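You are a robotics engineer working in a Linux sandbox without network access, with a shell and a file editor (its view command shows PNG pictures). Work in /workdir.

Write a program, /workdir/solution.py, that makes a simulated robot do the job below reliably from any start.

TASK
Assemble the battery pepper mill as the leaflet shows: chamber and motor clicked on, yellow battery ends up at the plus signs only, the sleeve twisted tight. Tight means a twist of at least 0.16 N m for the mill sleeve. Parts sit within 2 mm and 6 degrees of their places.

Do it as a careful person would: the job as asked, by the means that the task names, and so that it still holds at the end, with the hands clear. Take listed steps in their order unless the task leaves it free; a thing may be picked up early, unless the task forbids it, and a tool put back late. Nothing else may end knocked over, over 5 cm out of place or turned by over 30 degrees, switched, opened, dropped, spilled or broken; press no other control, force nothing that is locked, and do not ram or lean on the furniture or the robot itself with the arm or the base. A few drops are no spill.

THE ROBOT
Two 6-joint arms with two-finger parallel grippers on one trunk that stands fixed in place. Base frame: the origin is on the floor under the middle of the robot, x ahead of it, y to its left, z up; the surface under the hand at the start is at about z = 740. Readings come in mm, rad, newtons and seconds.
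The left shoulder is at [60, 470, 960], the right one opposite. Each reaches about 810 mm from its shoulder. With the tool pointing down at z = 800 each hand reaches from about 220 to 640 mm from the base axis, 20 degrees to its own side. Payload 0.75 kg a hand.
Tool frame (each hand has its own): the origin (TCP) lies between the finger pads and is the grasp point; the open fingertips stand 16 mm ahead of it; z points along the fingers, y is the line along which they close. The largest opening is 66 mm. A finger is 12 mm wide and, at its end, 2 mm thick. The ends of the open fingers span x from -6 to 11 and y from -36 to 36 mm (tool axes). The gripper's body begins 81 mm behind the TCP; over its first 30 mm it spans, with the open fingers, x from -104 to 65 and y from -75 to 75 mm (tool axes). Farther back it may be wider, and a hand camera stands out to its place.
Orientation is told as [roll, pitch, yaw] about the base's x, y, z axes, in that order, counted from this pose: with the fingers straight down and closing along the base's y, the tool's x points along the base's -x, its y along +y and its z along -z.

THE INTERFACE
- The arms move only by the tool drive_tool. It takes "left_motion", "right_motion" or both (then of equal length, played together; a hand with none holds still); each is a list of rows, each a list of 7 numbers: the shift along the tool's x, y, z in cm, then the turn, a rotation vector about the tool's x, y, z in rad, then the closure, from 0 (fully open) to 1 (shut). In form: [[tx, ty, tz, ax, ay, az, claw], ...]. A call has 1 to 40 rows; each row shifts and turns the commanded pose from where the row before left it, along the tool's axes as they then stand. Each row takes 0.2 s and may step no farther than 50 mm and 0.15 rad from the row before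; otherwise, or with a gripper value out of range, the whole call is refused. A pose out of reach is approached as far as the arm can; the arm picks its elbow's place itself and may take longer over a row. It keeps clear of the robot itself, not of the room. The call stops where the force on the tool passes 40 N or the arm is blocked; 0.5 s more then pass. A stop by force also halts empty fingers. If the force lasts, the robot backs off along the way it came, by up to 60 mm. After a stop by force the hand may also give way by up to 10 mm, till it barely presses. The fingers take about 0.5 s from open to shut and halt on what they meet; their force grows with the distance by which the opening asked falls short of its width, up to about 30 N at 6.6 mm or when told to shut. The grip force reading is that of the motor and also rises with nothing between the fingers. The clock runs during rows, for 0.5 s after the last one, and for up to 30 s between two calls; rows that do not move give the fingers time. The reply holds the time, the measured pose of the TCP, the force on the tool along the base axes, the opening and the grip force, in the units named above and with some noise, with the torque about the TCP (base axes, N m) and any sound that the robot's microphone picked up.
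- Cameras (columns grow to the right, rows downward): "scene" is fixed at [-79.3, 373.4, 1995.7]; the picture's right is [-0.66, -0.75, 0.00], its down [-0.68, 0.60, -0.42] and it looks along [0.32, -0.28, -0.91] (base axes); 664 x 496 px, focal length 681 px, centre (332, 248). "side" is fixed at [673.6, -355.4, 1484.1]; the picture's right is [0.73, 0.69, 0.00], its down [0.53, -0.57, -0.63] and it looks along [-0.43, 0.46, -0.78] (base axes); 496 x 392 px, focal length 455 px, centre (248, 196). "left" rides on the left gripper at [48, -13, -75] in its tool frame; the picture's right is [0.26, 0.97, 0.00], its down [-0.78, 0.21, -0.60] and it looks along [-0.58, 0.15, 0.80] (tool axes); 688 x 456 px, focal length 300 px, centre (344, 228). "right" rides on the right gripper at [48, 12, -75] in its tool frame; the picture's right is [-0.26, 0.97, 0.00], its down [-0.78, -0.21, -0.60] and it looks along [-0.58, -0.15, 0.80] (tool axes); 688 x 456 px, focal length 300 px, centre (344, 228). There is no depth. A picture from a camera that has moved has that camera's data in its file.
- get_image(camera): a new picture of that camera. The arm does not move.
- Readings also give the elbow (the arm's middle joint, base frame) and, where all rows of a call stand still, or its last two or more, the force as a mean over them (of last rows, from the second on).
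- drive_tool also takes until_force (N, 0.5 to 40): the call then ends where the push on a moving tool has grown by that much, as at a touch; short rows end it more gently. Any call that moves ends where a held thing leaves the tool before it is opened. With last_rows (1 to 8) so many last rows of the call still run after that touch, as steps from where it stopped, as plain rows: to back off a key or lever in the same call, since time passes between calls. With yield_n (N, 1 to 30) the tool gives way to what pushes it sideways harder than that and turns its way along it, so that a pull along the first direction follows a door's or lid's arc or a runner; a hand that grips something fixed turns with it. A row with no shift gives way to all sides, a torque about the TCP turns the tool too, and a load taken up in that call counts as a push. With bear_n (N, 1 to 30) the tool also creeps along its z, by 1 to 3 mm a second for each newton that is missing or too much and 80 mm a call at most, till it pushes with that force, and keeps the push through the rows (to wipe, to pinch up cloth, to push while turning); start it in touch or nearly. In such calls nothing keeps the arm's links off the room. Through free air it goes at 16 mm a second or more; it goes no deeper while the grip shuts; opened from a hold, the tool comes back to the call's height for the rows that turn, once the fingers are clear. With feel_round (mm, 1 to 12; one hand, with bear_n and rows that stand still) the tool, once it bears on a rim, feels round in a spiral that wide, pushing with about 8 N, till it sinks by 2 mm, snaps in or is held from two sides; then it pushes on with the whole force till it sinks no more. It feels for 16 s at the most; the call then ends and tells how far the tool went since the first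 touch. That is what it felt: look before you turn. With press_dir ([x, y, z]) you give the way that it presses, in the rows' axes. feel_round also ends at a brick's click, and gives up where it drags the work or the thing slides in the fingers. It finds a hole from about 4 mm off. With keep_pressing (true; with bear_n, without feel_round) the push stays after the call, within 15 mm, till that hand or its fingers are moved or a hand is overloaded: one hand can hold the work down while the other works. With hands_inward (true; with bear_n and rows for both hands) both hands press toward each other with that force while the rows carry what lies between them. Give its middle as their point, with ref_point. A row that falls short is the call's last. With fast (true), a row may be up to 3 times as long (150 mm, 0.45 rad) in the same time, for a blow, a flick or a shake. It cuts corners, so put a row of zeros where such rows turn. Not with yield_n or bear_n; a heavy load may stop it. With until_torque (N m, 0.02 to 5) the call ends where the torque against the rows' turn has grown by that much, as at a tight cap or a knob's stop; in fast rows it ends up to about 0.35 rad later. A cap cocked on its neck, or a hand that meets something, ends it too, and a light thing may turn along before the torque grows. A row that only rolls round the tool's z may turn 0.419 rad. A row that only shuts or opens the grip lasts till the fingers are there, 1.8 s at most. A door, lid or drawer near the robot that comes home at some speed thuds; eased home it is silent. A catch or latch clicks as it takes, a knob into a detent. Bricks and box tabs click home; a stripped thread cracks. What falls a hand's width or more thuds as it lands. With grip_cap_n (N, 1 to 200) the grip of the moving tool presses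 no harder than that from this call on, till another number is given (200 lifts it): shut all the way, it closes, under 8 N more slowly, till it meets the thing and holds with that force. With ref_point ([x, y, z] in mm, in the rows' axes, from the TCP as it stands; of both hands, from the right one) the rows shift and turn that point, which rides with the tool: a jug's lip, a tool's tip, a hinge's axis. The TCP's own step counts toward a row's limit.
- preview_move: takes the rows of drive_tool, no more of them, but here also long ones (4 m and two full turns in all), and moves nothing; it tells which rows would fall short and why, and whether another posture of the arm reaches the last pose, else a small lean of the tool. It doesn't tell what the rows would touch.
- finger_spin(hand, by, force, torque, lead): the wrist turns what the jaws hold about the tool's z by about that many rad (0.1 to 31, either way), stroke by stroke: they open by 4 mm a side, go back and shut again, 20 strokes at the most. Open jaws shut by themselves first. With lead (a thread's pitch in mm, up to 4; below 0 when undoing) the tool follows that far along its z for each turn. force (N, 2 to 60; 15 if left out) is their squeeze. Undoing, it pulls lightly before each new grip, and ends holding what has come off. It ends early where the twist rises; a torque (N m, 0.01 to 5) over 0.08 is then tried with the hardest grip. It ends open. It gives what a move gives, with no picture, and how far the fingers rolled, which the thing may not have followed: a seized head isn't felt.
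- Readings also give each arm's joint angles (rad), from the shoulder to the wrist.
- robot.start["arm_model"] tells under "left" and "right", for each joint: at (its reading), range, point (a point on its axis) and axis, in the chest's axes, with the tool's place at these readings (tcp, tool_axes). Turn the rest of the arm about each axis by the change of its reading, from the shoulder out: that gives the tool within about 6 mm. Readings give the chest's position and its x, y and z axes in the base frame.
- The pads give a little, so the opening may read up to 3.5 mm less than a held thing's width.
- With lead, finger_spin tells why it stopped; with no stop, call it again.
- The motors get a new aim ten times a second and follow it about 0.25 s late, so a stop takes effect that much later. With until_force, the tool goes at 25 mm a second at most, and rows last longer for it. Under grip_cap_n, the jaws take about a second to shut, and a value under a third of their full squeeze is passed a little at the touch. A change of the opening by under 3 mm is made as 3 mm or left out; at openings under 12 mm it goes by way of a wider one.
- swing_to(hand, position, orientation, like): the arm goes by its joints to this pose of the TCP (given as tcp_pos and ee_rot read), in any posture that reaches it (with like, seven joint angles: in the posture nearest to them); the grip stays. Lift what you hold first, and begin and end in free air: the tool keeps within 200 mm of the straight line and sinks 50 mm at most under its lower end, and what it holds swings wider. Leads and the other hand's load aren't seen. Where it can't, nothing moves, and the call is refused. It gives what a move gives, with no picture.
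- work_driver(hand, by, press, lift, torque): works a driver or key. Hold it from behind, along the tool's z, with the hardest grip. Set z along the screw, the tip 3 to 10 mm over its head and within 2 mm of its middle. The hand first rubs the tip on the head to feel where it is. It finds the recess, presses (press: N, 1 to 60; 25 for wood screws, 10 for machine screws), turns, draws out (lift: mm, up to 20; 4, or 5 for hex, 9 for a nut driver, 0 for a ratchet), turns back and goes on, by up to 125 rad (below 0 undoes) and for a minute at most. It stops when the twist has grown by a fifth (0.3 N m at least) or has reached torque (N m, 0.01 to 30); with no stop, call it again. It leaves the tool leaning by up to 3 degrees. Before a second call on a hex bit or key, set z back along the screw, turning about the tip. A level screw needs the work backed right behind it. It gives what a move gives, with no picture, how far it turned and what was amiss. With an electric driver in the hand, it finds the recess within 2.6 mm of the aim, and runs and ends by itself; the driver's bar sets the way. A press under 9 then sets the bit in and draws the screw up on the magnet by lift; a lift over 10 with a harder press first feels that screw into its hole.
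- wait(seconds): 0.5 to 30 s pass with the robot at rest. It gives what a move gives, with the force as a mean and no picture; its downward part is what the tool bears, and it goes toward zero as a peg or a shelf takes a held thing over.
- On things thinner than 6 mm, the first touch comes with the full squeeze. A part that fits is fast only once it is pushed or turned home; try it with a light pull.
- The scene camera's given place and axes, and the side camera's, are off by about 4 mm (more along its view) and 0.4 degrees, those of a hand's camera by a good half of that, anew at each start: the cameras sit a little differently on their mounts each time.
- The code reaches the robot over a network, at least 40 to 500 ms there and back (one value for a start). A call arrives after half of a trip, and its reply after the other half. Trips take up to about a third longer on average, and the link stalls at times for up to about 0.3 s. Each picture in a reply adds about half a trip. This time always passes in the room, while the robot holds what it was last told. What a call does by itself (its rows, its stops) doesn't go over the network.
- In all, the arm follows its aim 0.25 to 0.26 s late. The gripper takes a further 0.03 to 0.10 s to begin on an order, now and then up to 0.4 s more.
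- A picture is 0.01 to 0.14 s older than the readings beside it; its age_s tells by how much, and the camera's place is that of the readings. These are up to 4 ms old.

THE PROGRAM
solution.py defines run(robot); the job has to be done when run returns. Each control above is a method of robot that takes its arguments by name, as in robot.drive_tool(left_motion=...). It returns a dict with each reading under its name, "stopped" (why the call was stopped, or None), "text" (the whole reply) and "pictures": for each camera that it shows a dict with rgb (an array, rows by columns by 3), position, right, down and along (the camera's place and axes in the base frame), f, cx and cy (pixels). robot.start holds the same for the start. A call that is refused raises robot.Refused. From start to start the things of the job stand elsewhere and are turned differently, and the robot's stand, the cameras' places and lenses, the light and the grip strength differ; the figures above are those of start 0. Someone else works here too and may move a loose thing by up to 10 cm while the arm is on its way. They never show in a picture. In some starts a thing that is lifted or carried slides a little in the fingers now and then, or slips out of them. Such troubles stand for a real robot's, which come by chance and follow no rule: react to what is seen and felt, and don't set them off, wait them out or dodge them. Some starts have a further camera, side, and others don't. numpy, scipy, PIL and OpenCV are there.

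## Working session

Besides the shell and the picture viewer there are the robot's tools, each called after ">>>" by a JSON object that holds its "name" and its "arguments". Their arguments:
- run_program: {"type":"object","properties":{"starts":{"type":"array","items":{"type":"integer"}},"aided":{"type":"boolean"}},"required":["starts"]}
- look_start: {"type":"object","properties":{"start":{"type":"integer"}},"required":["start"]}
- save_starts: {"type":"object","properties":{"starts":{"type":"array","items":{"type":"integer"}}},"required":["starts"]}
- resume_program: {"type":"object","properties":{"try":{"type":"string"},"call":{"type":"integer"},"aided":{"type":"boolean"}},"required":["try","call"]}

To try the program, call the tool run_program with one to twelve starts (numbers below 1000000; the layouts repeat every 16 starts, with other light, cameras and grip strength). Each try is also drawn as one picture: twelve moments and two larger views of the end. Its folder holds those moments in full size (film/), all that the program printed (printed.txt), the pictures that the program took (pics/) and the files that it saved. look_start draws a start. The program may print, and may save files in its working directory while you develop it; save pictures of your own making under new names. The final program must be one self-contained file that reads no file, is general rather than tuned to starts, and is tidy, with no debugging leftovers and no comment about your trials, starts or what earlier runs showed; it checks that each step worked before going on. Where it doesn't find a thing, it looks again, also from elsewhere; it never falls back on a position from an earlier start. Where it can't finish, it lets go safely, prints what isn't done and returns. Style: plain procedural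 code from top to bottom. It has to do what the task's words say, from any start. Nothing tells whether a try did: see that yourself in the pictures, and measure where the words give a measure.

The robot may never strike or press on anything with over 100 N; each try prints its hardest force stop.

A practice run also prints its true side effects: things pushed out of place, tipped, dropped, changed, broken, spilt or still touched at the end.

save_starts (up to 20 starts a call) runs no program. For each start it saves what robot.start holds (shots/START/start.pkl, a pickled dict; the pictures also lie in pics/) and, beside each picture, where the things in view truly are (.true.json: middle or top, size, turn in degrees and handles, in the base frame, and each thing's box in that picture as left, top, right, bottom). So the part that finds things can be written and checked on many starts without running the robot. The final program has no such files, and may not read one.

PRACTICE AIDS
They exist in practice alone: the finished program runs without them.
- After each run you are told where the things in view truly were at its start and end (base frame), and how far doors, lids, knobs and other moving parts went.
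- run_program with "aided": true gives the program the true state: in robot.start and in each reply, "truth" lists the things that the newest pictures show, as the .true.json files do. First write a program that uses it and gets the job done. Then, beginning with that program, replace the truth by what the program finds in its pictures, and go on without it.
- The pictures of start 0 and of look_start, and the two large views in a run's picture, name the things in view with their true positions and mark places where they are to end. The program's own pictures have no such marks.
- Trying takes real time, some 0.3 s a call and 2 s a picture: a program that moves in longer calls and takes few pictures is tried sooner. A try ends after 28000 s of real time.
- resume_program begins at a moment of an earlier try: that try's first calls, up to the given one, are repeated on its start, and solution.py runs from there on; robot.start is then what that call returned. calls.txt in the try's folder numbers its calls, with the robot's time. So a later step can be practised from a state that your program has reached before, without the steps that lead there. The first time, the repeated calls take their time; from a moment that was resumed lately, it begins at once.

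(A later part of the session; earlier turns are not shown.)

```bash
cd /workdir; cat dev/src/a_head.py dev/src/b_kin.py dev/src/c_move.py
```

```text
"""Assembles the battery pepper mill.

The program calibrates both arms from their own pictures, finds the parts, and then fits them
one by one in the order of the leaflet. Lengths are in mm and angles in rad, in the base frame.
"""
import itertools

import cv2
import numpy as np
from scipy import ndimage
from scipy.spatial import ConvexHull
from scipy.spatial.transform import Rotation

HANDS = ('left', 'right')
OTHER = {'left': 'right', 'right': 'left'}
UP = np.array([0.0, 0.0, 1.0])
TABLE, BOARD = 740.0, 750.0


class Record:
    """A plain bundle of named values."""

    def __init__(self, **values):
        vars(self).update(values)


class Trouble(Exception):
    """A step did not work out; the text says what was seen or felt."""


ARM = {}
WORLD = Record()


# ---------------------------------------------------------------- geometry

def unit(v):
    return v / np.linalg.norm(v, axis=-1, keepdims=True)


def norm(v):
    return np.linalg.norm(v, axis=-1)


def turn(vector):
    return Rotation.from_rotvec(vector).as_matrix()


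def turn_vector(matrix):
    return Rotation.from_matrix(matrix).as_rotvec()


def about(axis, angle):
    """Rotation matrices about the x, y or z axis (0, 1, 2), for one angle or an array of them."""
    c, s = np.cos(angle), np.sin(angle)
    i, j = (axis + 1) % 3, (axis + 2) % 3
    m = np.zeros(np.shape(angle) + (3, 3))
    m[..., axis, axis] = 1.0
    m[..., i, i], m[..., j, j], m[..., i, j], m[..., j, i] = c, c, -s, s
    return m


def angle_between(a, b):
    return float(np.arctan2(norm(np.cross(a, b)), np.dot(a, b)))


def turn_onto(a, b):
    """The smallest rotation that takes direction a to direction b."""
    axis = np.cross(a, b)
    if norm(axis) < 1e-9:
        axis = np.cross(a, np.eye(3)[np.argmin(np.abs(a))])
    return turn(unit(axis) * angle_between(a, b))


def heading(azimuth, elevation=0.0):
    return np.array([np.cos(azimuth) * np.cos(elevation), np.sin(azimuth) * np.cos(elevation),
                     np.sin(elevation)])


def tool_axes(azimuth, dip, roll):
    """A tool that points to the azimuth, dipping below the level; at roll 0 its camera is below."""
    return about(2, azimuth) @ about(1, np.pi / 2 + dip) @ about(2, roll)


def steps(first, last, spacing):
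    return np.linspace(first, last, int(np.ceil(abs(last - first) / spacing)) + 1)


def wrap(angle):
    return (angle + np.pi) % (2 * np.pi) - np.pi


# ---------------------------------------------------------------- kinematics

SIDE = {'left': 1.0, 'right': -1.0}
SHOULDER = {hand: np.array([60.0, 470.0 * SIDE[hand], 960.0]) for hand in HANDS}
UPPER_ARM = np.array([59.55, 0.0, 300.0])
FOREARM, WRIST_TO_TCP = 300.0, 199.75
FULL_OPENING = 66.0
# The wrist is kept bent to one side, so no path crosses its singular straight posture.
JOINT_LOW = np.array([-2.9, -1.7, 0.36, -2.95, 0.22, -2.95])
JOINT_HIGH = np.array([2.9, 1.15, 2.95, 2.95, 2.08, 2.95])


def base_pose(hand, ideal=False):
    """The place and axes of an arm's base: as calibrated, or as the robot's own readings assume."""
    return (SHOULDER[hand], np.eye(3)) if ideal else (SHOULDER[hand] + ARM[hand].base[:3], ARM[hand].tilt)


def chain(hand, q, ideal=False):
    """Joint axes, points on them, and the TCP's place and axes, for one or many postures."""
    q, sign, (origin, tilt) = np.asarray(q, float), -SIDE[hand], base_pose(hand, ideal)
    waist = tilt @ about(2, sign * q[..., 0])
    upper = waist @ about(1, q[..., 1])
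    fore = upper @ about(1, q[..., 2])
    rolled = fore @ about(2, sign * q[..., 3])
    rot = rolled @ about(1, q[..., 4]) @ about(2, sign * q[..., 5])
    elbow = origin + upper @ UPPER_ARM
    wrist = elbow + FOREARM * fore[..., 2]
    shoulder = np.broadcast_to(origin, elbow.shape)
    axes = np.stack([sign * waist[..., 2], waist[..., 1], waist[..., 1], sign * fore[..., 2],
                     rolled[..., 1], sign * rot[..., 2]], axis=-2)
    points = np.stack([shoulder, shoulder, elbow, wrist, wrist, wrist], axis=-2)
    return axes, points, wrist + WRIST_TO_TCP * rot[..., 2], rot


def forward(hand, q, ideal=False):
    return chain(hand, q, ideal)[2:]


def jacobian(hand, q, point=None):
    """How a point of the tool (the TCP if none is given) shifts and turns with each joint."""
    axes, points, tcp, _ = chain(hand, q)
    return np.vstack([np.cross(axes, (tcp if point is None else point) - points).T, axes.T])


def inverse(hand, pos, rot):
    """The postures for one or many poses of the TCP; NaN where they are outside the working range."""
    sign, (origin, tilt) = -SIDE[hand], base_pose(hand)
    wrist, rot = (pos - WRIST_TO_TCP * rot[..., 2] - origin) @ tilt, tilt.T @ rot
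    upper, crank = norm(UPPER_ARM), np.arctan2(UPPER_ARM[0], UPPER_ARM[2])
    bend = np.arccos(np.clip((norm(wrist) ** 2 - upper ** 2 - FOREARM ** 2) / (2 * upper * FOREARM), -1, 1))
    azimuth = np.arctan2(wrist[..., 1], wrist[..., 0])
    lean = (np.arctan2(norm(wrist[..., :2]), wrist[..., 2])
            - np.arctan2(FOREARM * np.sin(bend), upper + FOREARM * np.cos(bend)))
    m = about(1, -lean - bend) @ about(2, -azimuth) @ rot
    q = np.stack([sign * azimuth, lean - crank, bend + crank, sign * np.arctan2(m[..., 1, 2], m[..., 0, 2]),
                  np.arccos(m[..., 2, 2].clip(-1, 1)), sign * np.arctan2(m[..., 2, 1], -m[..., 2, 0])], axis=-1)
    return np.where(leeway(q)[..., None] >= 0, q, np.nan)


def leeway(q):
    """How far the joint that is nearest to the end of its range is from it."""
    return np.minimum(q - JOINT_LOW, JOINT_HIGH - q).min(axis=-1)


def posture_near(hand, pos, rot, q, ideal=False):
    """The posture for a pose that lies close to that of posture q."""
    weight = np.array([1, 1, 1, 200, 200, 200.0])
    for _ in range(4):
        p, r = forward(hand, q, ideal)
        jac = jacobian(hand, q) * weight[:, None]
        miss = np.r_[pos - p, turn_vector(rot @ r.T)] * weight
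        q = q + np.linalg.solve(jac.T @ jac + 25 * np.eye(6), jac.T @ miss)
    return q


def harmonics(q):
    return np.array([np.ones(6), np.sin(q), np.cos(q)])


def joint_error(hand, q):
    """By how much the true joint angles exceed the readings, near this posture."""
    return (ARM[hand].offset * harmonics(q)).sum(axis=0)


def set_calibration(hand, values):
    arm = ARM[hand]
    arm.calibration, arm.offset = values, values[:18].reshape(3, 6)
    arm.base, arm.tilt, arm.mount = values[18:24], turn(values[21:24]), values[24:]


# ---------------------------------------------------------------- moving the arms

# Friction lets each joint trail its command by up to this much either way; the shoulder also sags.
PLAY = np.array([0.0016, 0.015, 0.005, 0.0016, 0.003, 0.0025])
SAG = np.array([0, 0.008, 0, 0, 0, 0])
STIFFNESS = np.array([150.0, 200.0, 330.0, 50.0, 90.0, 40.0]) * 1000
LEVER = np.array([500.0, 500.0, 400.0, 200.0, 250.0, 60.0])


def take_readings(reply):
    for hand, arm in ARM.items():
        arm.read_pos = np.array(reply[hand + '_tcp_pos'])
        arm.read_rot = (Rotation.from_euler('xyz', reply[hand + '_ee_rot']).as_matrix()
                        @ np.diag([-1.0, 1.0, -1.0]))
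        joints = np.delete(reply[hand + '_joint angles'], 2)
        arm.read = posture_near(hand, arm.read_pos, arm.read_rot, joints, ideal=True)
        arm.width = reply[hand + '_width']
        arm.force = np.array(reply[hand + '_ft_force'])
        arm.moment = np.array(reply[hand + '_moment'])
    WORLD.reply = reply
    WORLD.sounds += ''.join(line for line in reply['text'].splitlines() if line.startswith('heard'))
    return reply


def start_arms(robot):
    WORLD.robot, WORLD.sounds = robot, ''
    for hand in HANDS:
        ARM[hand] = Record(claw=0.0, held=None, slack=np.zeros(6), biases=[])
        set_calibration(hand, np.zeros(30))
    take_readings(robot.start)
    for arm in ARM.values():
        arm.command = arm.read.copy()


def posture(hand):
    """The true joint angles."""
    return ARM[hand].read + joint_error(hand, ARM[hand].read)


def tool_pose(hand):
    return forward(hand, posture(hand))


def rows_through(hand, commands):
    """Rows of drive_tool that take the command through these postures, straight in joint space."""
    arm = ARM[hand]
    rows, last = [], arm.command
    for command in commands:
        for count in itertools.count(max(1, int(np.abs(command - last).max() / 0.2 + 0.999))):
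            pos, rot = forward(hand, np.linspace(last, command, count + 1), ideal=True)
            shifts = np.einsum('nji,nj->ni', rot[:-1], np.diff(pos, axis=0))
            turns = turn_vector(rot[:-1].transpose(0, 2, 1) @ rot[1:])
            if norm(shifts).max() < 48 and norm(turns).max() < 0.145:
                break
        rows += np.c_[shifts / 10, turns, np.full(count, arm.claw)].tolist()
        last = command
    return rows


def still_rows(hand, count):
    return [[0.0] * 6 + [ARM[hand].claw] for _ in range(count)]


def drive(commands, rest=0, **options):
    """Plays lists of commanded postures, one list for each hand named. Tells why it stopped."""
    rows = {hand: rows_through(hand, path) for hand, path in commands.items()}
    length = max(len(r) for r in rows.values()) + rest
    rows = {hand: r + still_rows(hand, length - len(r)) for hand, r in rows.items()}
    for first in range(0, length, 40):
        motions = {hand + '_motion': r[first:first + 40] for hand, r in rows.items()}
        reply = take_readings(WORLD.robot.drive_tool(**motions, **options))
        if reply['stopped']:
            for hand in commands:
                ARM[hand].command = ARM[hand].read.copy()
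            return reply['stopped']
        short = [hand for hand in commands if any(key.startswith(hand + ' hand') for key in reply)]
        if short:
            for hand in commands:
                anchor(hand)
            return 'a row fell short'
    for hand, path in commands.items():
        if len(path):
            ARM[hand].command = np.array(path[-1])
    return None


def anchor(hand):
    """Makes the commanded pose known again by commanding the pose that is read."""
    arm = ARM[hand]
    take_readings(WORLD.robot.swing_to(
        hand=hand, position=WORLD.reply[hand + '_tcp_pos'], orientation=WORLD.reply[hand + '_ee_rot'],
        like=WORLD.reply[hand + '_joint angles']))


def follow(hand, path, fine=False, rest=0, **options):
    """Moves along true postures, taking up the play of each joint that has to move.

    A fine move builds on the present command, so that it also makes up for a steady error.
    """
    arm = ARM[hand]
    lag = arm.command - arm.read
    last, slack, commands = posture(hand), np.where(SAG > 0, np.clip(lag + SAG, -PLAY, PLAY), arm.slack), []
    error = lag - slack if fine else -SAG
    for q in path:
        moving = np.abs(q - last) * LEVER > 0.1
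        slack = np.where(moving, np.sign(q - last) * PLAY, slack)
        last = np.where(moving, q, last)
        commands.append(last - joint_error(hand, last) + slack + error)
    stopped = drive({hand: commands}, rest, **options)
    arm.slack = np.zeros(6) if stopped else slack
    return stopped


def nudge(hand, point, shift, rot):
    """A short step of a point of the tool. A stiff joint is not turned back just a little; the others step in."""
    q, (pos, axes), weight = posture(hand), tool_pose(hand), np.array([1, 1, 1, 70, 70, 70])
    jac = jacobian(hand, q, pos + axes @ point) * weight[:, None]
    wanted = np.r_[shift, 0.5 * turn_vector(rot @ axes.T)] * weight
    change = np.linalg.solve(jac, wanted)
    idle = (change * ARM[hand].slack < 0) & (np.abs(change) < PLAY) & (PLAY > 0.004)
    change = np.linalg.lstsq(jac * ~idle, wanted, rcond=None)[0]
    return follow(hand, [q + change], fine=True)


def pose_error(hand, pos, rot, point=np.zeros(3)):
    """How far a point of the tool (tool frame) is from where this pose puts it, and the angle."""
    p, r = tool_pose(hand)
    return pos + rot @ point - p - r @ point, norm(turn_vector(rot @ r.T))


def set_opening(hand, width, **options):
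    ARM[hand].claw = float(np.clip(1 - width / FULL_OPENING, 0, 1))
    return drive({hand: []}, rest=1, **options)
```

```bash
cd /workdir; cat dev/src/d_cam.py dev/src/d_shape.py dev/src/e_cal.py
```

```text
# ---------------------------------------------------------------- cameras

def camera_mount(hand, error=np.zeros(6)):
    """Place and axes of a hand's camera in its tool frame, with the mounting error applied."""
    s = SIDE[hand]
    along = unit(np.array([-0.5769, 0.1527 * s, 0.8024]))
    right = unit(np.cross([0.0, 0.0, s], along) * -s)
    axes = np.stack([right, np.cross(along, right), along], axis=1)
    return np.array([47.65, -12.7 * s, -75.05]) + error[:3], turn(error[3:]) @ axes


def place_view(view):
    """Works out where a picture was taken from, and where both hands were, with the present calibration."""
    hand, arm = view.camera, ARM[view.camera]
    bias = np.median(arm.biases, axis=0)
    place, axes = camera_mount(hand)
    rot = turn(-bias[3:]) @ view.given_rot @ axes.T
    view.reads[hand] = posture_near(hand, view.given_pos - bias[:3] - rot @ place, rot, view.reads[hand], True)
    view.hands = {h: (*forward(h, q + joint_error(h, q)), view.widths[h]) for h, q in view.reads.items()}
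    place, axes = camera_mount(hand, arm.mount)
    pos, rot = view.hands[hand][:2]
    view.pos, view.rot = pos + rot @ place, rot @ axes


def look(hand):
    """A new picture from a hand's camera."""
    picture, arm = WORLD.robot.get_image(camera=hand)['pictures'][hand], ARM[hand]
    view = Record(camera=hand, rgb=np.asarray(picture['rgb'], np.uint8), f=picture['f'], layers={},
                  centre=np.array([picture['cx'], picture['cy']]) - 0.5, given_pos=np.array(picture['position']),
                  given_rot=turn(turn_vector(np.array([picture['right'], picture['down'], picture['along']]).T)),
                  reads={h: ARM[h].read for h in HANDS}, widths={h: ARM[h].width for h in HANDS})
    place, axes = camera_mount(hand)
    arm.biases.append(np.r_[view.given_pos - arm.read_pos - arm.read_rot @ place,
                            turn_vector(view.given_rot @ (arm.read_rot @ axes).T)])
    place_view(view)
    return view


def project(view, points):
    """Pixel positions and depths of points."""
    local = (points - view.pos) @ view.rot
    depth = local[..., 2]
    return local[..., :2] / np.maximum(depth, 1.0)[..., None] * view.f + view.centre, depth


def pixel_slopes(view, pixels, depth):
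    """How the pixel positions of some points change as the points move."""
    slopes = np.dstack([np.broadcast_to(view.f * np.eye(2), (len(depth), 2, 2)), view.centre - pixels])
    return slopes / np.maximum(depth, 20)[:, None, None] @ view.rot.T


def rays(view, pixels):
    pixels = np.asarray(pixels, float)
    return unit(np.concatenate([(pixels - view.centre) / view.f, np.ones(pixels.shape[:-1] + (1,))],
                               axis=-1) @ view.rot.T)


def in_picture(view, pixels, depth):
    return (depth > 25) & np.all((pixels > 3) & (pixels < np.array(view.rgb.shape[1::-1]) - 4), axis=-1)


def sample(image, pixels):
    pixels = pixels.astype(np.float32)
    return cv2.remap(image, pixels[..., 0], pixels[..., 1], cv2.INTER_LINEAR,
                     borderMode=cv2.BORDER_REPLICATE).astype(np.float32)


# ---------------------------------------------------------------- colours

def ramp(value, zero, one):
    return np.clip((value - zero) / (one - zero), 0, 1)


def balance_white(views, points):
    """Takes each camera's white from the paper around the printed points that it sees."""
    for hand in HANDS:
        colours = []
        for view in (v for v in views if v.camera == hand):
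            pixels, depth = project(view, points + [0, 6, 0])
            pixels = pixels[in_picture(view, pixels, depth)].astype(int)
            colours.append(view.rgb[pixels[:, 1], pixels[:, 0]])
        colours = np.concatenate(colours)
        ARM[hand].white = np.median(colours[colours.min(axis=1) >= np.percentile(colours.min(axis=1), 70)], axis=0)


def layers(view):
    """A picture's tones, for finding edges, and how like each colour its pixels are (0 to 255)."""
    if not view.layers:
        image = cv2.GaussianBlur(view.rgb, (0, 0), 0.7) / ARM[view.camera].white.astype(np.float32)
        red, green, blue = cv2.split(np.log(image + 0.06))
        warm, sunny, light = red - green, green - blue, image.max(axis=2)
        grey = ramp(np.abs(warm), 0.2, 0.12) * ramp(np.abs(sunny), 0.21, 0.13)
        tone, cool = (0.8 * image) ** 0.7, cv2.GaussianBlur(blue - red, (0, 0), 1)
        slope = np.hypot(*(cv2.Sobel(tone, -1, *order) for order in ((1, 0), (0, 1)))).max(axis=2)
        busy = ramp(cv2.GaussianBlur(cv2.dilate(slope, np.ones((3, 3))), (0, 0), 1.5), 0.1, 0.35)
        fine = ramp(cv2.morphologyEx(cool, cv2.MORPH_TOPHAT, np.ones((31, 31))), 0.07, 0.2)
        maps = dict(red=ramp(warm - sunny, 0.2, 0.45), green=ramp(warm, -0.12, -0.3),
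                    yellow=ramp(sunny - np.abs(warm), 0.45, 0.7), pale=grey * ramp(light, 0.2, 0.35),
                    dark=grey * ramp(light, 0.7, 0.5),
                    board=ramp(warm, 0.17, 0.12) * ramp(sunny, 0.12, 0.2) * ramp(light, 0.4, 0.55),
                    steel=fine * busy * ramp(np.abs(cool), 0.45, 0.25), busy=busy, tone=tone)
        view.layers = {name: (255 * m.clip(0, 1)).astype(np.uint8) for name, m in maps.items()}
    return view.layers


def colour_map(view, colours):
    return np.maximum.reduce([layers(view)[name] for name in colours])


# ---------------------------------------------------------------- shapes of the parts

GRAIN, BORDER = 0.25, 40.0


def ring_points(radius, height, azimuth):
    radius, height, azimuth = np.broadcast_arrays(radius, height, azimuth)
    return np.stack([radius * np.cos(azimuth), radius * np.sin(azimuth), height], axis=-1)


def revolve(name, outline, zones, marks=None):
    """A round part. Its outline runs counterclockwise as (radius, height, chamfer) corners.

    Zones tell its colours from one height to another; marks are further edges on its surface.
    """
    outline = np.array(outline, float)
    corners, chamfers = outline[:, :2], outline[:, 2]
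    ways = unit(np.roll(corners, -1, axis=0) - corners)
    radius, height = corners.max(axis=0)
    half = round((radius + BORDER) / GRAIN)
    solid = np.zeros((round((height + 2 * BORDER) / GRAIN), 2 * half), np.uint8)
    for side in (1, -1):
        cv2.fillPoly(solid, [np.rint((corners * [side, 1] + [0, BORDER]) / GRAIN + [half, 0]).astype(np.int32)], 1)
    field = GRAIN * (ndimage.distance_transform_edt(1 - solid) - ndimage.distance_transform_edt(solid))
    heights = steps(0.5, height - 0.5, 12)
    radii = [GRAIN * np.flatnonzero(solid[round((h + BORDER) / GRAIN), half:])[-1] for h in heights]
    skin = [ring_points(r, h, steps(0, 2 * np.pi, 12 / (r + 6))[1:]) for r, h in zip(radii, heights)]
    return Record(name=name, corners=corners, chamfers=chamfers, ways=ways, normals=ways[:, ::-1] * [1, -1],
                  radius=radius, height=height, field=field[:, half:].astype(np.float32),
                  skin=np.concatenate(skin), zones=zones, marks=marks)


def shape_distance(shape, points):
    """Signed distance of points (in the part's frame) from its surface."""
    rows, columns = shape.field.shape
    radius, height = np.hypot(points[..., 0], points[..., 1]), points[..., 2]
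    row = np.clip((height + BORDER) / GRAIN + 0.5, 0, rows - 1).astype(int)
    column = np.clip(radius / GRAIN + 0.5, 0, columns - 1).astype(int)
    return np.maximum(shape.field[row, column],
                      np.maximum(radius - shape.radius, np.abs(height - shape.height / 2) - shape.height / 2))


# The motor's x axis points at a plus label. The wells at the plus labels come first.
WELL_AZIMUTHS = np.radians([0, 180, 90, 270])
WELLS = ring_points(12.7, 105.0, WELL_AZIMUTHS)
LABEL_FROM, LABEL_TO, LABEL_SPAN = 80.0, 104.0, 0.39


def motor_marks():
    """Points, directions and normals along the rims of the wells and the borders of the labels."""
    around, across = np.arange(20) * np.pi / 10, np.linspace(-0.7, 0.7, 5) * LABEL_SPAN
    heights, marks = np.linspace(LABEL_FROM + 3, LABEL_TO - 3, 6), []
    for well, azimuth in zip(WELLS, WELL_AZIMUTHS):
        marks.append((well + ring_points(8.4, 0.0, around), ring_points(1.0, 0.0, around + np.pi / 2), UP))
        marks.append((ring_points(22.9, LABEL_FROM, azimuth + across),
                      ring_points(1.0, 0.0, azimuth + across + np.pi / 2), heading(azimuth)))
        for border in (azimuth - LABEL_SPAN, azimuth + LABEL_SPAN):
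            marks.append((ring_points(22.9, heights, border), UP, heading(border)))
    return np.concatenate([np.broadcast_arrays(*mark) for mark in marks], axis=1)


FOOT = revolve('foot', [(0, 0, 0), (26, 0, 0.6), (26, 33, 0.3), (21.8, 33, 0), (21.8, 41, 1), (13.3, 41, 1.2),
                        (13.3, 25, 0), (0, 25, 0)], [(['red'], 0, 41)])
RING = revolve('burr ring', [(8.3, 0, 0.5), (13, 0, 0.8), (13, 16, 0.8), (8.3, 16, 1.2)], [(['steel'], 0, 16)])
SHAFT = revolve('burr shaft', [(0, 0, 0), (8, 0, 0.6), (8, 6.5, 0), (3.9, 18, 0), (2.8, 18, 0), (2.8, 27, 0),
                               (5.6, 29, 0), (5.6, 42, 0), (2.8, 42, 0), (2.8, 55.5, 0), (1.4, 58, 0), (0, 58, 0)],
                [(['steel'], 0, 18), (['steel'], 22, 58)])
CHAMBER = revolve('chamber', [(22, 0, 0), (25.3, 0, 0), (26, 37, 0), (26, 45, 0.6), (22, 45, 1.2), (22, 37, 0)],
                  [(['steel'], 0, 45)])
MOTOR = revolve('motor', [(0, 3, 0), (3.3, 3, 0), (5.8, 0, 0), (21.7, 0, 1), (21.7, 7, 0), (26, 7, 0.5), (26, 11, 0.5),
                          (22.8, 11, 0), (22.8, 105, 0.8), (0, 105, 0)],
                [(['dark'], 0, 75), (['dark', 'green', 'yellow'], 75, 105)], motor_marks())
BATTERY = revolve('battery', [(0, 0, 0), (7, 0, 0.5), (7, 35, 0), (7, 49.2, 0.6), (2.7, 49.2, 0), (2.7, 50.3, 0),
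                              (0, 50.3, 0)], [(['green'], 0, 35), (['yellow'], 35, 49)])
SLEEVE = revolve('sleeve', [(23.1, 0, 0.8), (26, 0, 0.3), (26, 124, 0), (24.4, 130, 0), (18.6, 138, 0), (10, 138, 0),
                            (10, 146, 1), (0, 146, 0), (0, 115, 0), (23.1, 115, 0)], [(['red'], 0, 138)])


# ---------------------------------------------------------------- shape of a gripper

def hull(corners):
    corners = np.array(corners, float)
    return Record(corners=corners, planes=np.unique(ConvexHull(corners).equations.round(5), axis=0))


def convex(sections, spacing):
    """A convex solid through rectangles (z, x from, x to, y from, y to), with points all over its skin."""
    sections = np.array(sorted(sections), float)
    solid, skin = hull([(x, y, s[0]) for s in sections for x in s[1:3] for y in s[3:5]]), []
    for z in steps(sections[0, 0], sections[-1, 0], spacing):
        x0, x1, y0, y1 = (np.interp(z, sections[:, 0], sections[:, i]) for i in range(1, 5))
        skin += [(x, y, z) for x in steps(x0, x1, spacing) for y in steps(y0, y1, spacing)
                 if x in (x0, x1) or y in (y0, y1) or z in sections[[0, -1], 0]]
    solid.skin = np.array(skin)
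    return solid


def solid_distance(solid, points):
    """Signed distance from a convex solid; near its edges it comes out a little short."""
    return (points @ solid.planes[:, :3].T + solid.planes[:, 3]).max(axis=-1)


# The finger on the tool's +y side when shut, its pad, and the rest of the gripper.
FINGERTIP = 16.0
FINGER = [convex([(16.5, 0, 8, 0, 2), (0, -4, 11.5, 1.5, 9), (-20, -13, 16, 3, 18), (-42, -20, 21, 5, 25)], 8),
          convex([(-38, -19, 22, 5, 24), (-44, -23, 26, 5, 27), (-57, -24, 26, 5, 31), (-72, -22, 21, 5, 36)], 17)]
PAD = convex([(FINGERTIP, -6, 8, 0, 2), (0, -6, 10, 0, 2)], 4)
BODY = [convex([(-70, -24, 24, -76, 76), (-102, -36, 30, -76, 76)], 18),
        convex([(-68, 38, 60, -24, 24), (-92, 25, 65, -24, 24)], 17),
        convex([(-92, -104, -85, -24, 24), (-112, -106, -20, -24, 24), (-140, -85, -20, -24, 24)], 25),
        convex([(-100, -40, 26, -24, 24), (-150, -38, 38, -38, 38), (-225, -38, 38, -38, 38)], 32)]


def crosses(solid, origin, ends, margin):
    """Which of the straight lines from the origin to the ends pass through a convex solid."""
    normals = solid.planes[:, :3]
    outside = normals @ origin + solid.planes[:, 3] - margin
    rate = (ends - origin) @ normals.T
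    at = -outside / np.where(np.abs(rate) < 1e-9, 1e-9, rate)
    return np.where(rate < 0, at, 0).max(axis=-1) < np.where(rate >= 0, at, 1).min(axis=-1).clip(max=1)


def behind_grippers(view, points, margin=1.0):
    """Which points a gripper hides in a picture."""
    hidden = np.zeros(len(points), bool)
    for hand, (pos, rot, width) in view.hands.items():
        origin, ends = (view.pos - pos) @ rot, (points - pos) @ rot
        for side in (1, -1):
            flip, gap = np.array([1, side, 1]), np.array([0, width / 2, 0])
            for solid in FINGER:
                hidden |= crosses(solid, origin * flip - gap, ends * flip - gap, margin)
        if hand != view.camera:
            for solid in BODY:
                hidden |= crosses(solid, origin, ends, margin + 2)
    return hidden


def covered_pixels(view, solids=()):
    """The pixels of a picture that show a gripper or one of these solids."""
    rows, columns = view.rgb.shape[:2]
    grid = np.stack(np.meshgrid(np.arange(4, columns, 8), np.arange(4, rows, 8)), axis=-1)
    ends = view.pos + 2000 * rays(view, grid).reshape(-1, 3)
    hidden = behind_grippers(view, ends, 1.5)
    for solid in solids:
        hidden |= crosses(solid, view.pos, ends, 3.0)
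    return cv2.resize(hidden.reshape(grid.shape[:2]).astype(np.uint8), (columns, rows),
                      interpolation=cv2.INTER_NEAREST)


# ---------------------------------------------------------------- calibration

# Poses of the left hand for the survey (x, y, z, azimuth, dip, roll); the right hand mirrors them.
SURVEY = [(290, 70, 965, 0, 90, 10), (260, 60, 1000, 0, 90, 20), (440, 150, 980, 0, 90, -10),
          (400, 380, 990, -110, 75, -150), (410, 290, 1000, -110, 45, -170), (320, 340, 990, -40, 45, -170),
          (450, 320, 970, -60, 45, -110), (380, 380, 970, -90, 60, -110), (450, 260, 955, 0, 90, 70),
          (330, 240, 1000, 40, 60, 170), (350, 180, 1000, 40, 30, -160), (480, 200, 965, 30, 60, -170),
          (300, 420, 980, -30, 38, 40)]
PARKING = (300, 340, 1020, 0, 90, 0)
# How far each arm may be off: joint zeros, their change with the angle, the base, the camera's mount.
CALIBRATION_SPREAD = np.tile([0.03, 0.02, 0.02, 0.04, 0.04, 0.08] + [0.002] * 12
                             + [1, 1, 1, 0.005, 0.005, 0.0001] + [3, 2, 3, 0.003, 0.003, 0.003], 2)


def mirrored_posture(hand, pose):
    x, y, z, azimuth, dip, roll = pose
    s = SIDE[hand]
    return inverse(hand, np.array([x, s * y, z], float), tool_axes(*np.radians([s * azimuth, dip, s * roll])))


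def features(view):
    grey = cv2.cvtColor(view.rgb, cv2.COLOR_RGB2GRAY)
    grey = np.clip(grey * (150.0 / max(np.percentile(grey, 70), 30)), 0, 255).astype(np.uint8)
    free = cv2.erode(1 - covered_pixels(view), np.ones((11, 11), np.uint8))
    spots, descriptors = cv2.SIFT_create(1500, contrastThreshold=0.012, enable_precise_upscale=True
                                         ).detectAndCompute(grey, free)
    if descriptors is None:
        return np.zeros((0, 2)), np.zeros((0, 128), np.float32)
    return np.array([s.pt for s in spots]), np.sqrt(descriptors / descriptors.sum(axis=1, keepdims=True))


def match_features(a, b, slack):
    """Index pairs of like features whose rays meet, within slack rad, over the table."""
    if min(len(a.spots), len(b.spots)) < 10 or norm(a.pos - b.pos) < 25:
        return []
    ray_a, ray_b = rays(a, a.spots), rays(b, b.spots)
    across = unit(np.cross(unit(b.pos - a.pos), ray_a))
    distance = 2 - 2 * a.descriptors @ b.descriptors.T + 9.0 * (np.abs(across @ ray_b.T) > 2 * slack + 0.03)
    best = distance.argmin(axis=1)
    first, second = np.partition(distance, 1, axis=1)[:, :2].T
    index = np.flatnonzero((first < 0.6 * second) & (first < 0.3)
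                           & (distance.argmin(axis=0)[best] == np.arange(len(best))))
    index = index[np.abs((across[index] * ray_b[best[index]]).sum(axis=1)) < slack]
    if slack > 0.02:
        if len(index) < 12:
            return []
        inliers = cv2.findEssentialMat((a.spots[index] - a.centre) / a.f, (b.spots[best[index]] - b.centre) / b.f,
                                       np.eye(3), cv2.RANSAC, 0.999, 0.8 / a.f)[1]
        index = index[inliers.ravel() > 0] if inliers is not None and inliers.sum() >= 10 else []
    return [(i, best[i]) for i in index]


def meeting_point(origins, directions):
    """The point nearest to some rays, and how well they fix it (0 for parallel rays)."""
    across = np.eye(3) - directions[:, :, None] * directions[:, None, :]
    total = across.sum(axis=0)
    return (np.linalg.solve(total + 1e-9 * np.eye(3), np.einsum('nij,nj->i', across, origins)),
            np.linalg.eigvalsh(total)[0])


def feature_tracks(views, slack):
    """Points seen in three pictures or more, and their sightings (view, point, column, row)."""
    group = {}
    for i, j in itertools.combinations(range(len(views)), 2):
        for m, n in match_features(views[i], views[j], slack):
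            a, b = group.setdefault((i, m), [(i, m)]), group.setdefault((j, n), [(j, n)])
            if a is not b and not {v for v, _ in a} & {v for v, _ in b}:
                a += b
                group.update({key: a for key in b})
    points, sightings = [], []
    for track in {id(t): t for t in group.values() if len(t) >= 3}.values():
        origins = np.array([views[i].pos for i, _ in track])
        directions = np.array([rays(views[i], views[i].spots[k]) for i, k in track])
        point, spread = meeting_point(origins, directions)
        if (spread > 0.02 and 690 < point[2] < 1030
                and norm(unit(point - origins) - directions).max() < slack + 0.01):
            sightings += [(i, len(points), *views[i].spots[k]) for i, k in track]
            points.append(point)
    return np.array(points), np.array(sightings)


def on_table(points):
    """Which points lie in the densest level layer near the table's height."""
    levels = TABLE + np.arange(-5, 5.1, 0.25)
    level = levels[np.exp(-(points[:, 2, None] - levels) ** 2 / 2).sum(axis=0).argmax()]
    return np.abs(points[:, 2] - level) < 2


def camera_motion(view):
    """How a picture's camera shifts and turns with each of its arm's calibration values."""
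    hand, q = view.camera, view.reads[view.camera]
    by_joint, by_base = jacobian(hand, q + joint_error(hand, q), view.pos), np.eye(6)
    by_base[:3, 3:] = np.cross(np.eye(3), view.pos - SHOULDER[hand]).T
    return np.hstack([by_joint * h for h in harmonics(q)] + [by_base, np.kron(np.eye(2), view.hands[hand][1])])


def adjust_bundle(views, points, sightings, scales, grounded):
    """Fits the calibration and the points to the sightings; grounded points are drawn to the table's top.

    Gives the misses in pixels, and how unsure the cameras' places stay.
    """
    seen_by, which, count = sightings[:, 0].astype(int), sightings[:, 1].astype(int), len(points)
    for scale in scales:
        miss = np.zeros((len(which), 2))
        by_point, by_arm = np.zeros((len(which), 2, 3)), np.zeros((len(which), 2, 2, 30))
        for i, view in enumerate(views):
            rows = seen_by == i
            pixels, depth = project(view, points[which[rows]])
            miss[rows], by_point[rows] = pixels - sightings[rows, 2:], pixel_slopes(view, pixels, depth)
            by_turn = np.cross(by_point[rows], (points[which[rows]] - view.pos)[:, None, :])
            by_arm[rows, :, HANDS.index(view.camera)] = np.dstack([-by_point[rows], by_turn]) @ camera_motion(view)
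        root = 2 / np.sqrt(1 + (norm(miss)[:, None] / scale) ** 2) / max(2 * scale, 1.0)
        by_point, by_arm = by_point * root[..., None], by_arm.reshape(-1, 2, 60) * root[..., None]
        own, mixed, pull = np.zeros((count, 3, 3)), np.zeros((count, 60, 3)), np.zeros((count, 3))
        np.add.at(own, which, by_point.transpose(0, 2, 1) @ by_point)
        np.add.at(mixed, which, by_arm.transpose(0, 2, 1) @ by_point)
        np.add.at(pull, which, np.einsum('nki,nk->ni', by_point, root * miss))
        own[grounded, 2, 2] += 1
        pull[grounded, 2] += points[grounded, 2] - TABLE
        own, by_arm = np.linalg.inv(own + 1e-7 * np.eye(3)), by_arm.reshape(-1, 60)
        values, shared = np.concatenate([ARM[hand].calibration for hand in HANDS]), np.hstack(mixed @ own)
        normal = by_arm.T @ by_arm + np.diag(CALIBRATION_SPREAD ** -2.0) - shared @ np.hstack(mixed).T
        step = np.linalg.solve(normal, shared @ pull.ravel() - by_arm.T @ (root * miss).ravel()
                               - values / CALIBRATION_SPREAD ** 2)
        points -= np.einsum('nij,nj->ni', own, pull + step @ mixed)
        for hand, value in zip(HANDS, (values + step).reshape(2, 30)):
            set_calibration(hand, value)
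        for view in views:
            place_view(view)
    return norm(miss), np.sqrt(np.diag(np.linalg.inv(normal))).reshape(2, 30)[:, 24:27].max()


def calibrate(views):
    """Calibrates both arms and their cameras from what their pictures share. Tells whether it worked."""
    for view in views:
        place_view(view)
        view.spots, view.descriptors = features(view)
    for slack, scales in ((0.14, 20 * 0.7 ** np.arange(11)), (0.012, [2, 1, 1, 0.7]), (0.004, [1, 0.6, 0.5, 0.5])):
        points, sightings = feature_tracks(views, slack)
        if len(points) < 30:
            return False
        miss, doubt = adjust_bundle(views, points, sightings, scales, on_table(points) & (slack < 0.01))
        print('DEV cal', len(points), len(sightings), np.median(miss), doubt, ARM['left'].mount[:3], ARM['right'].mount[:3])  # DEV
    WORLD.landmarks = points
    balance_white(views, points[points[:, 2] > 790])
    return np.median(miss) < 0.6 and doubt < 1.0
```

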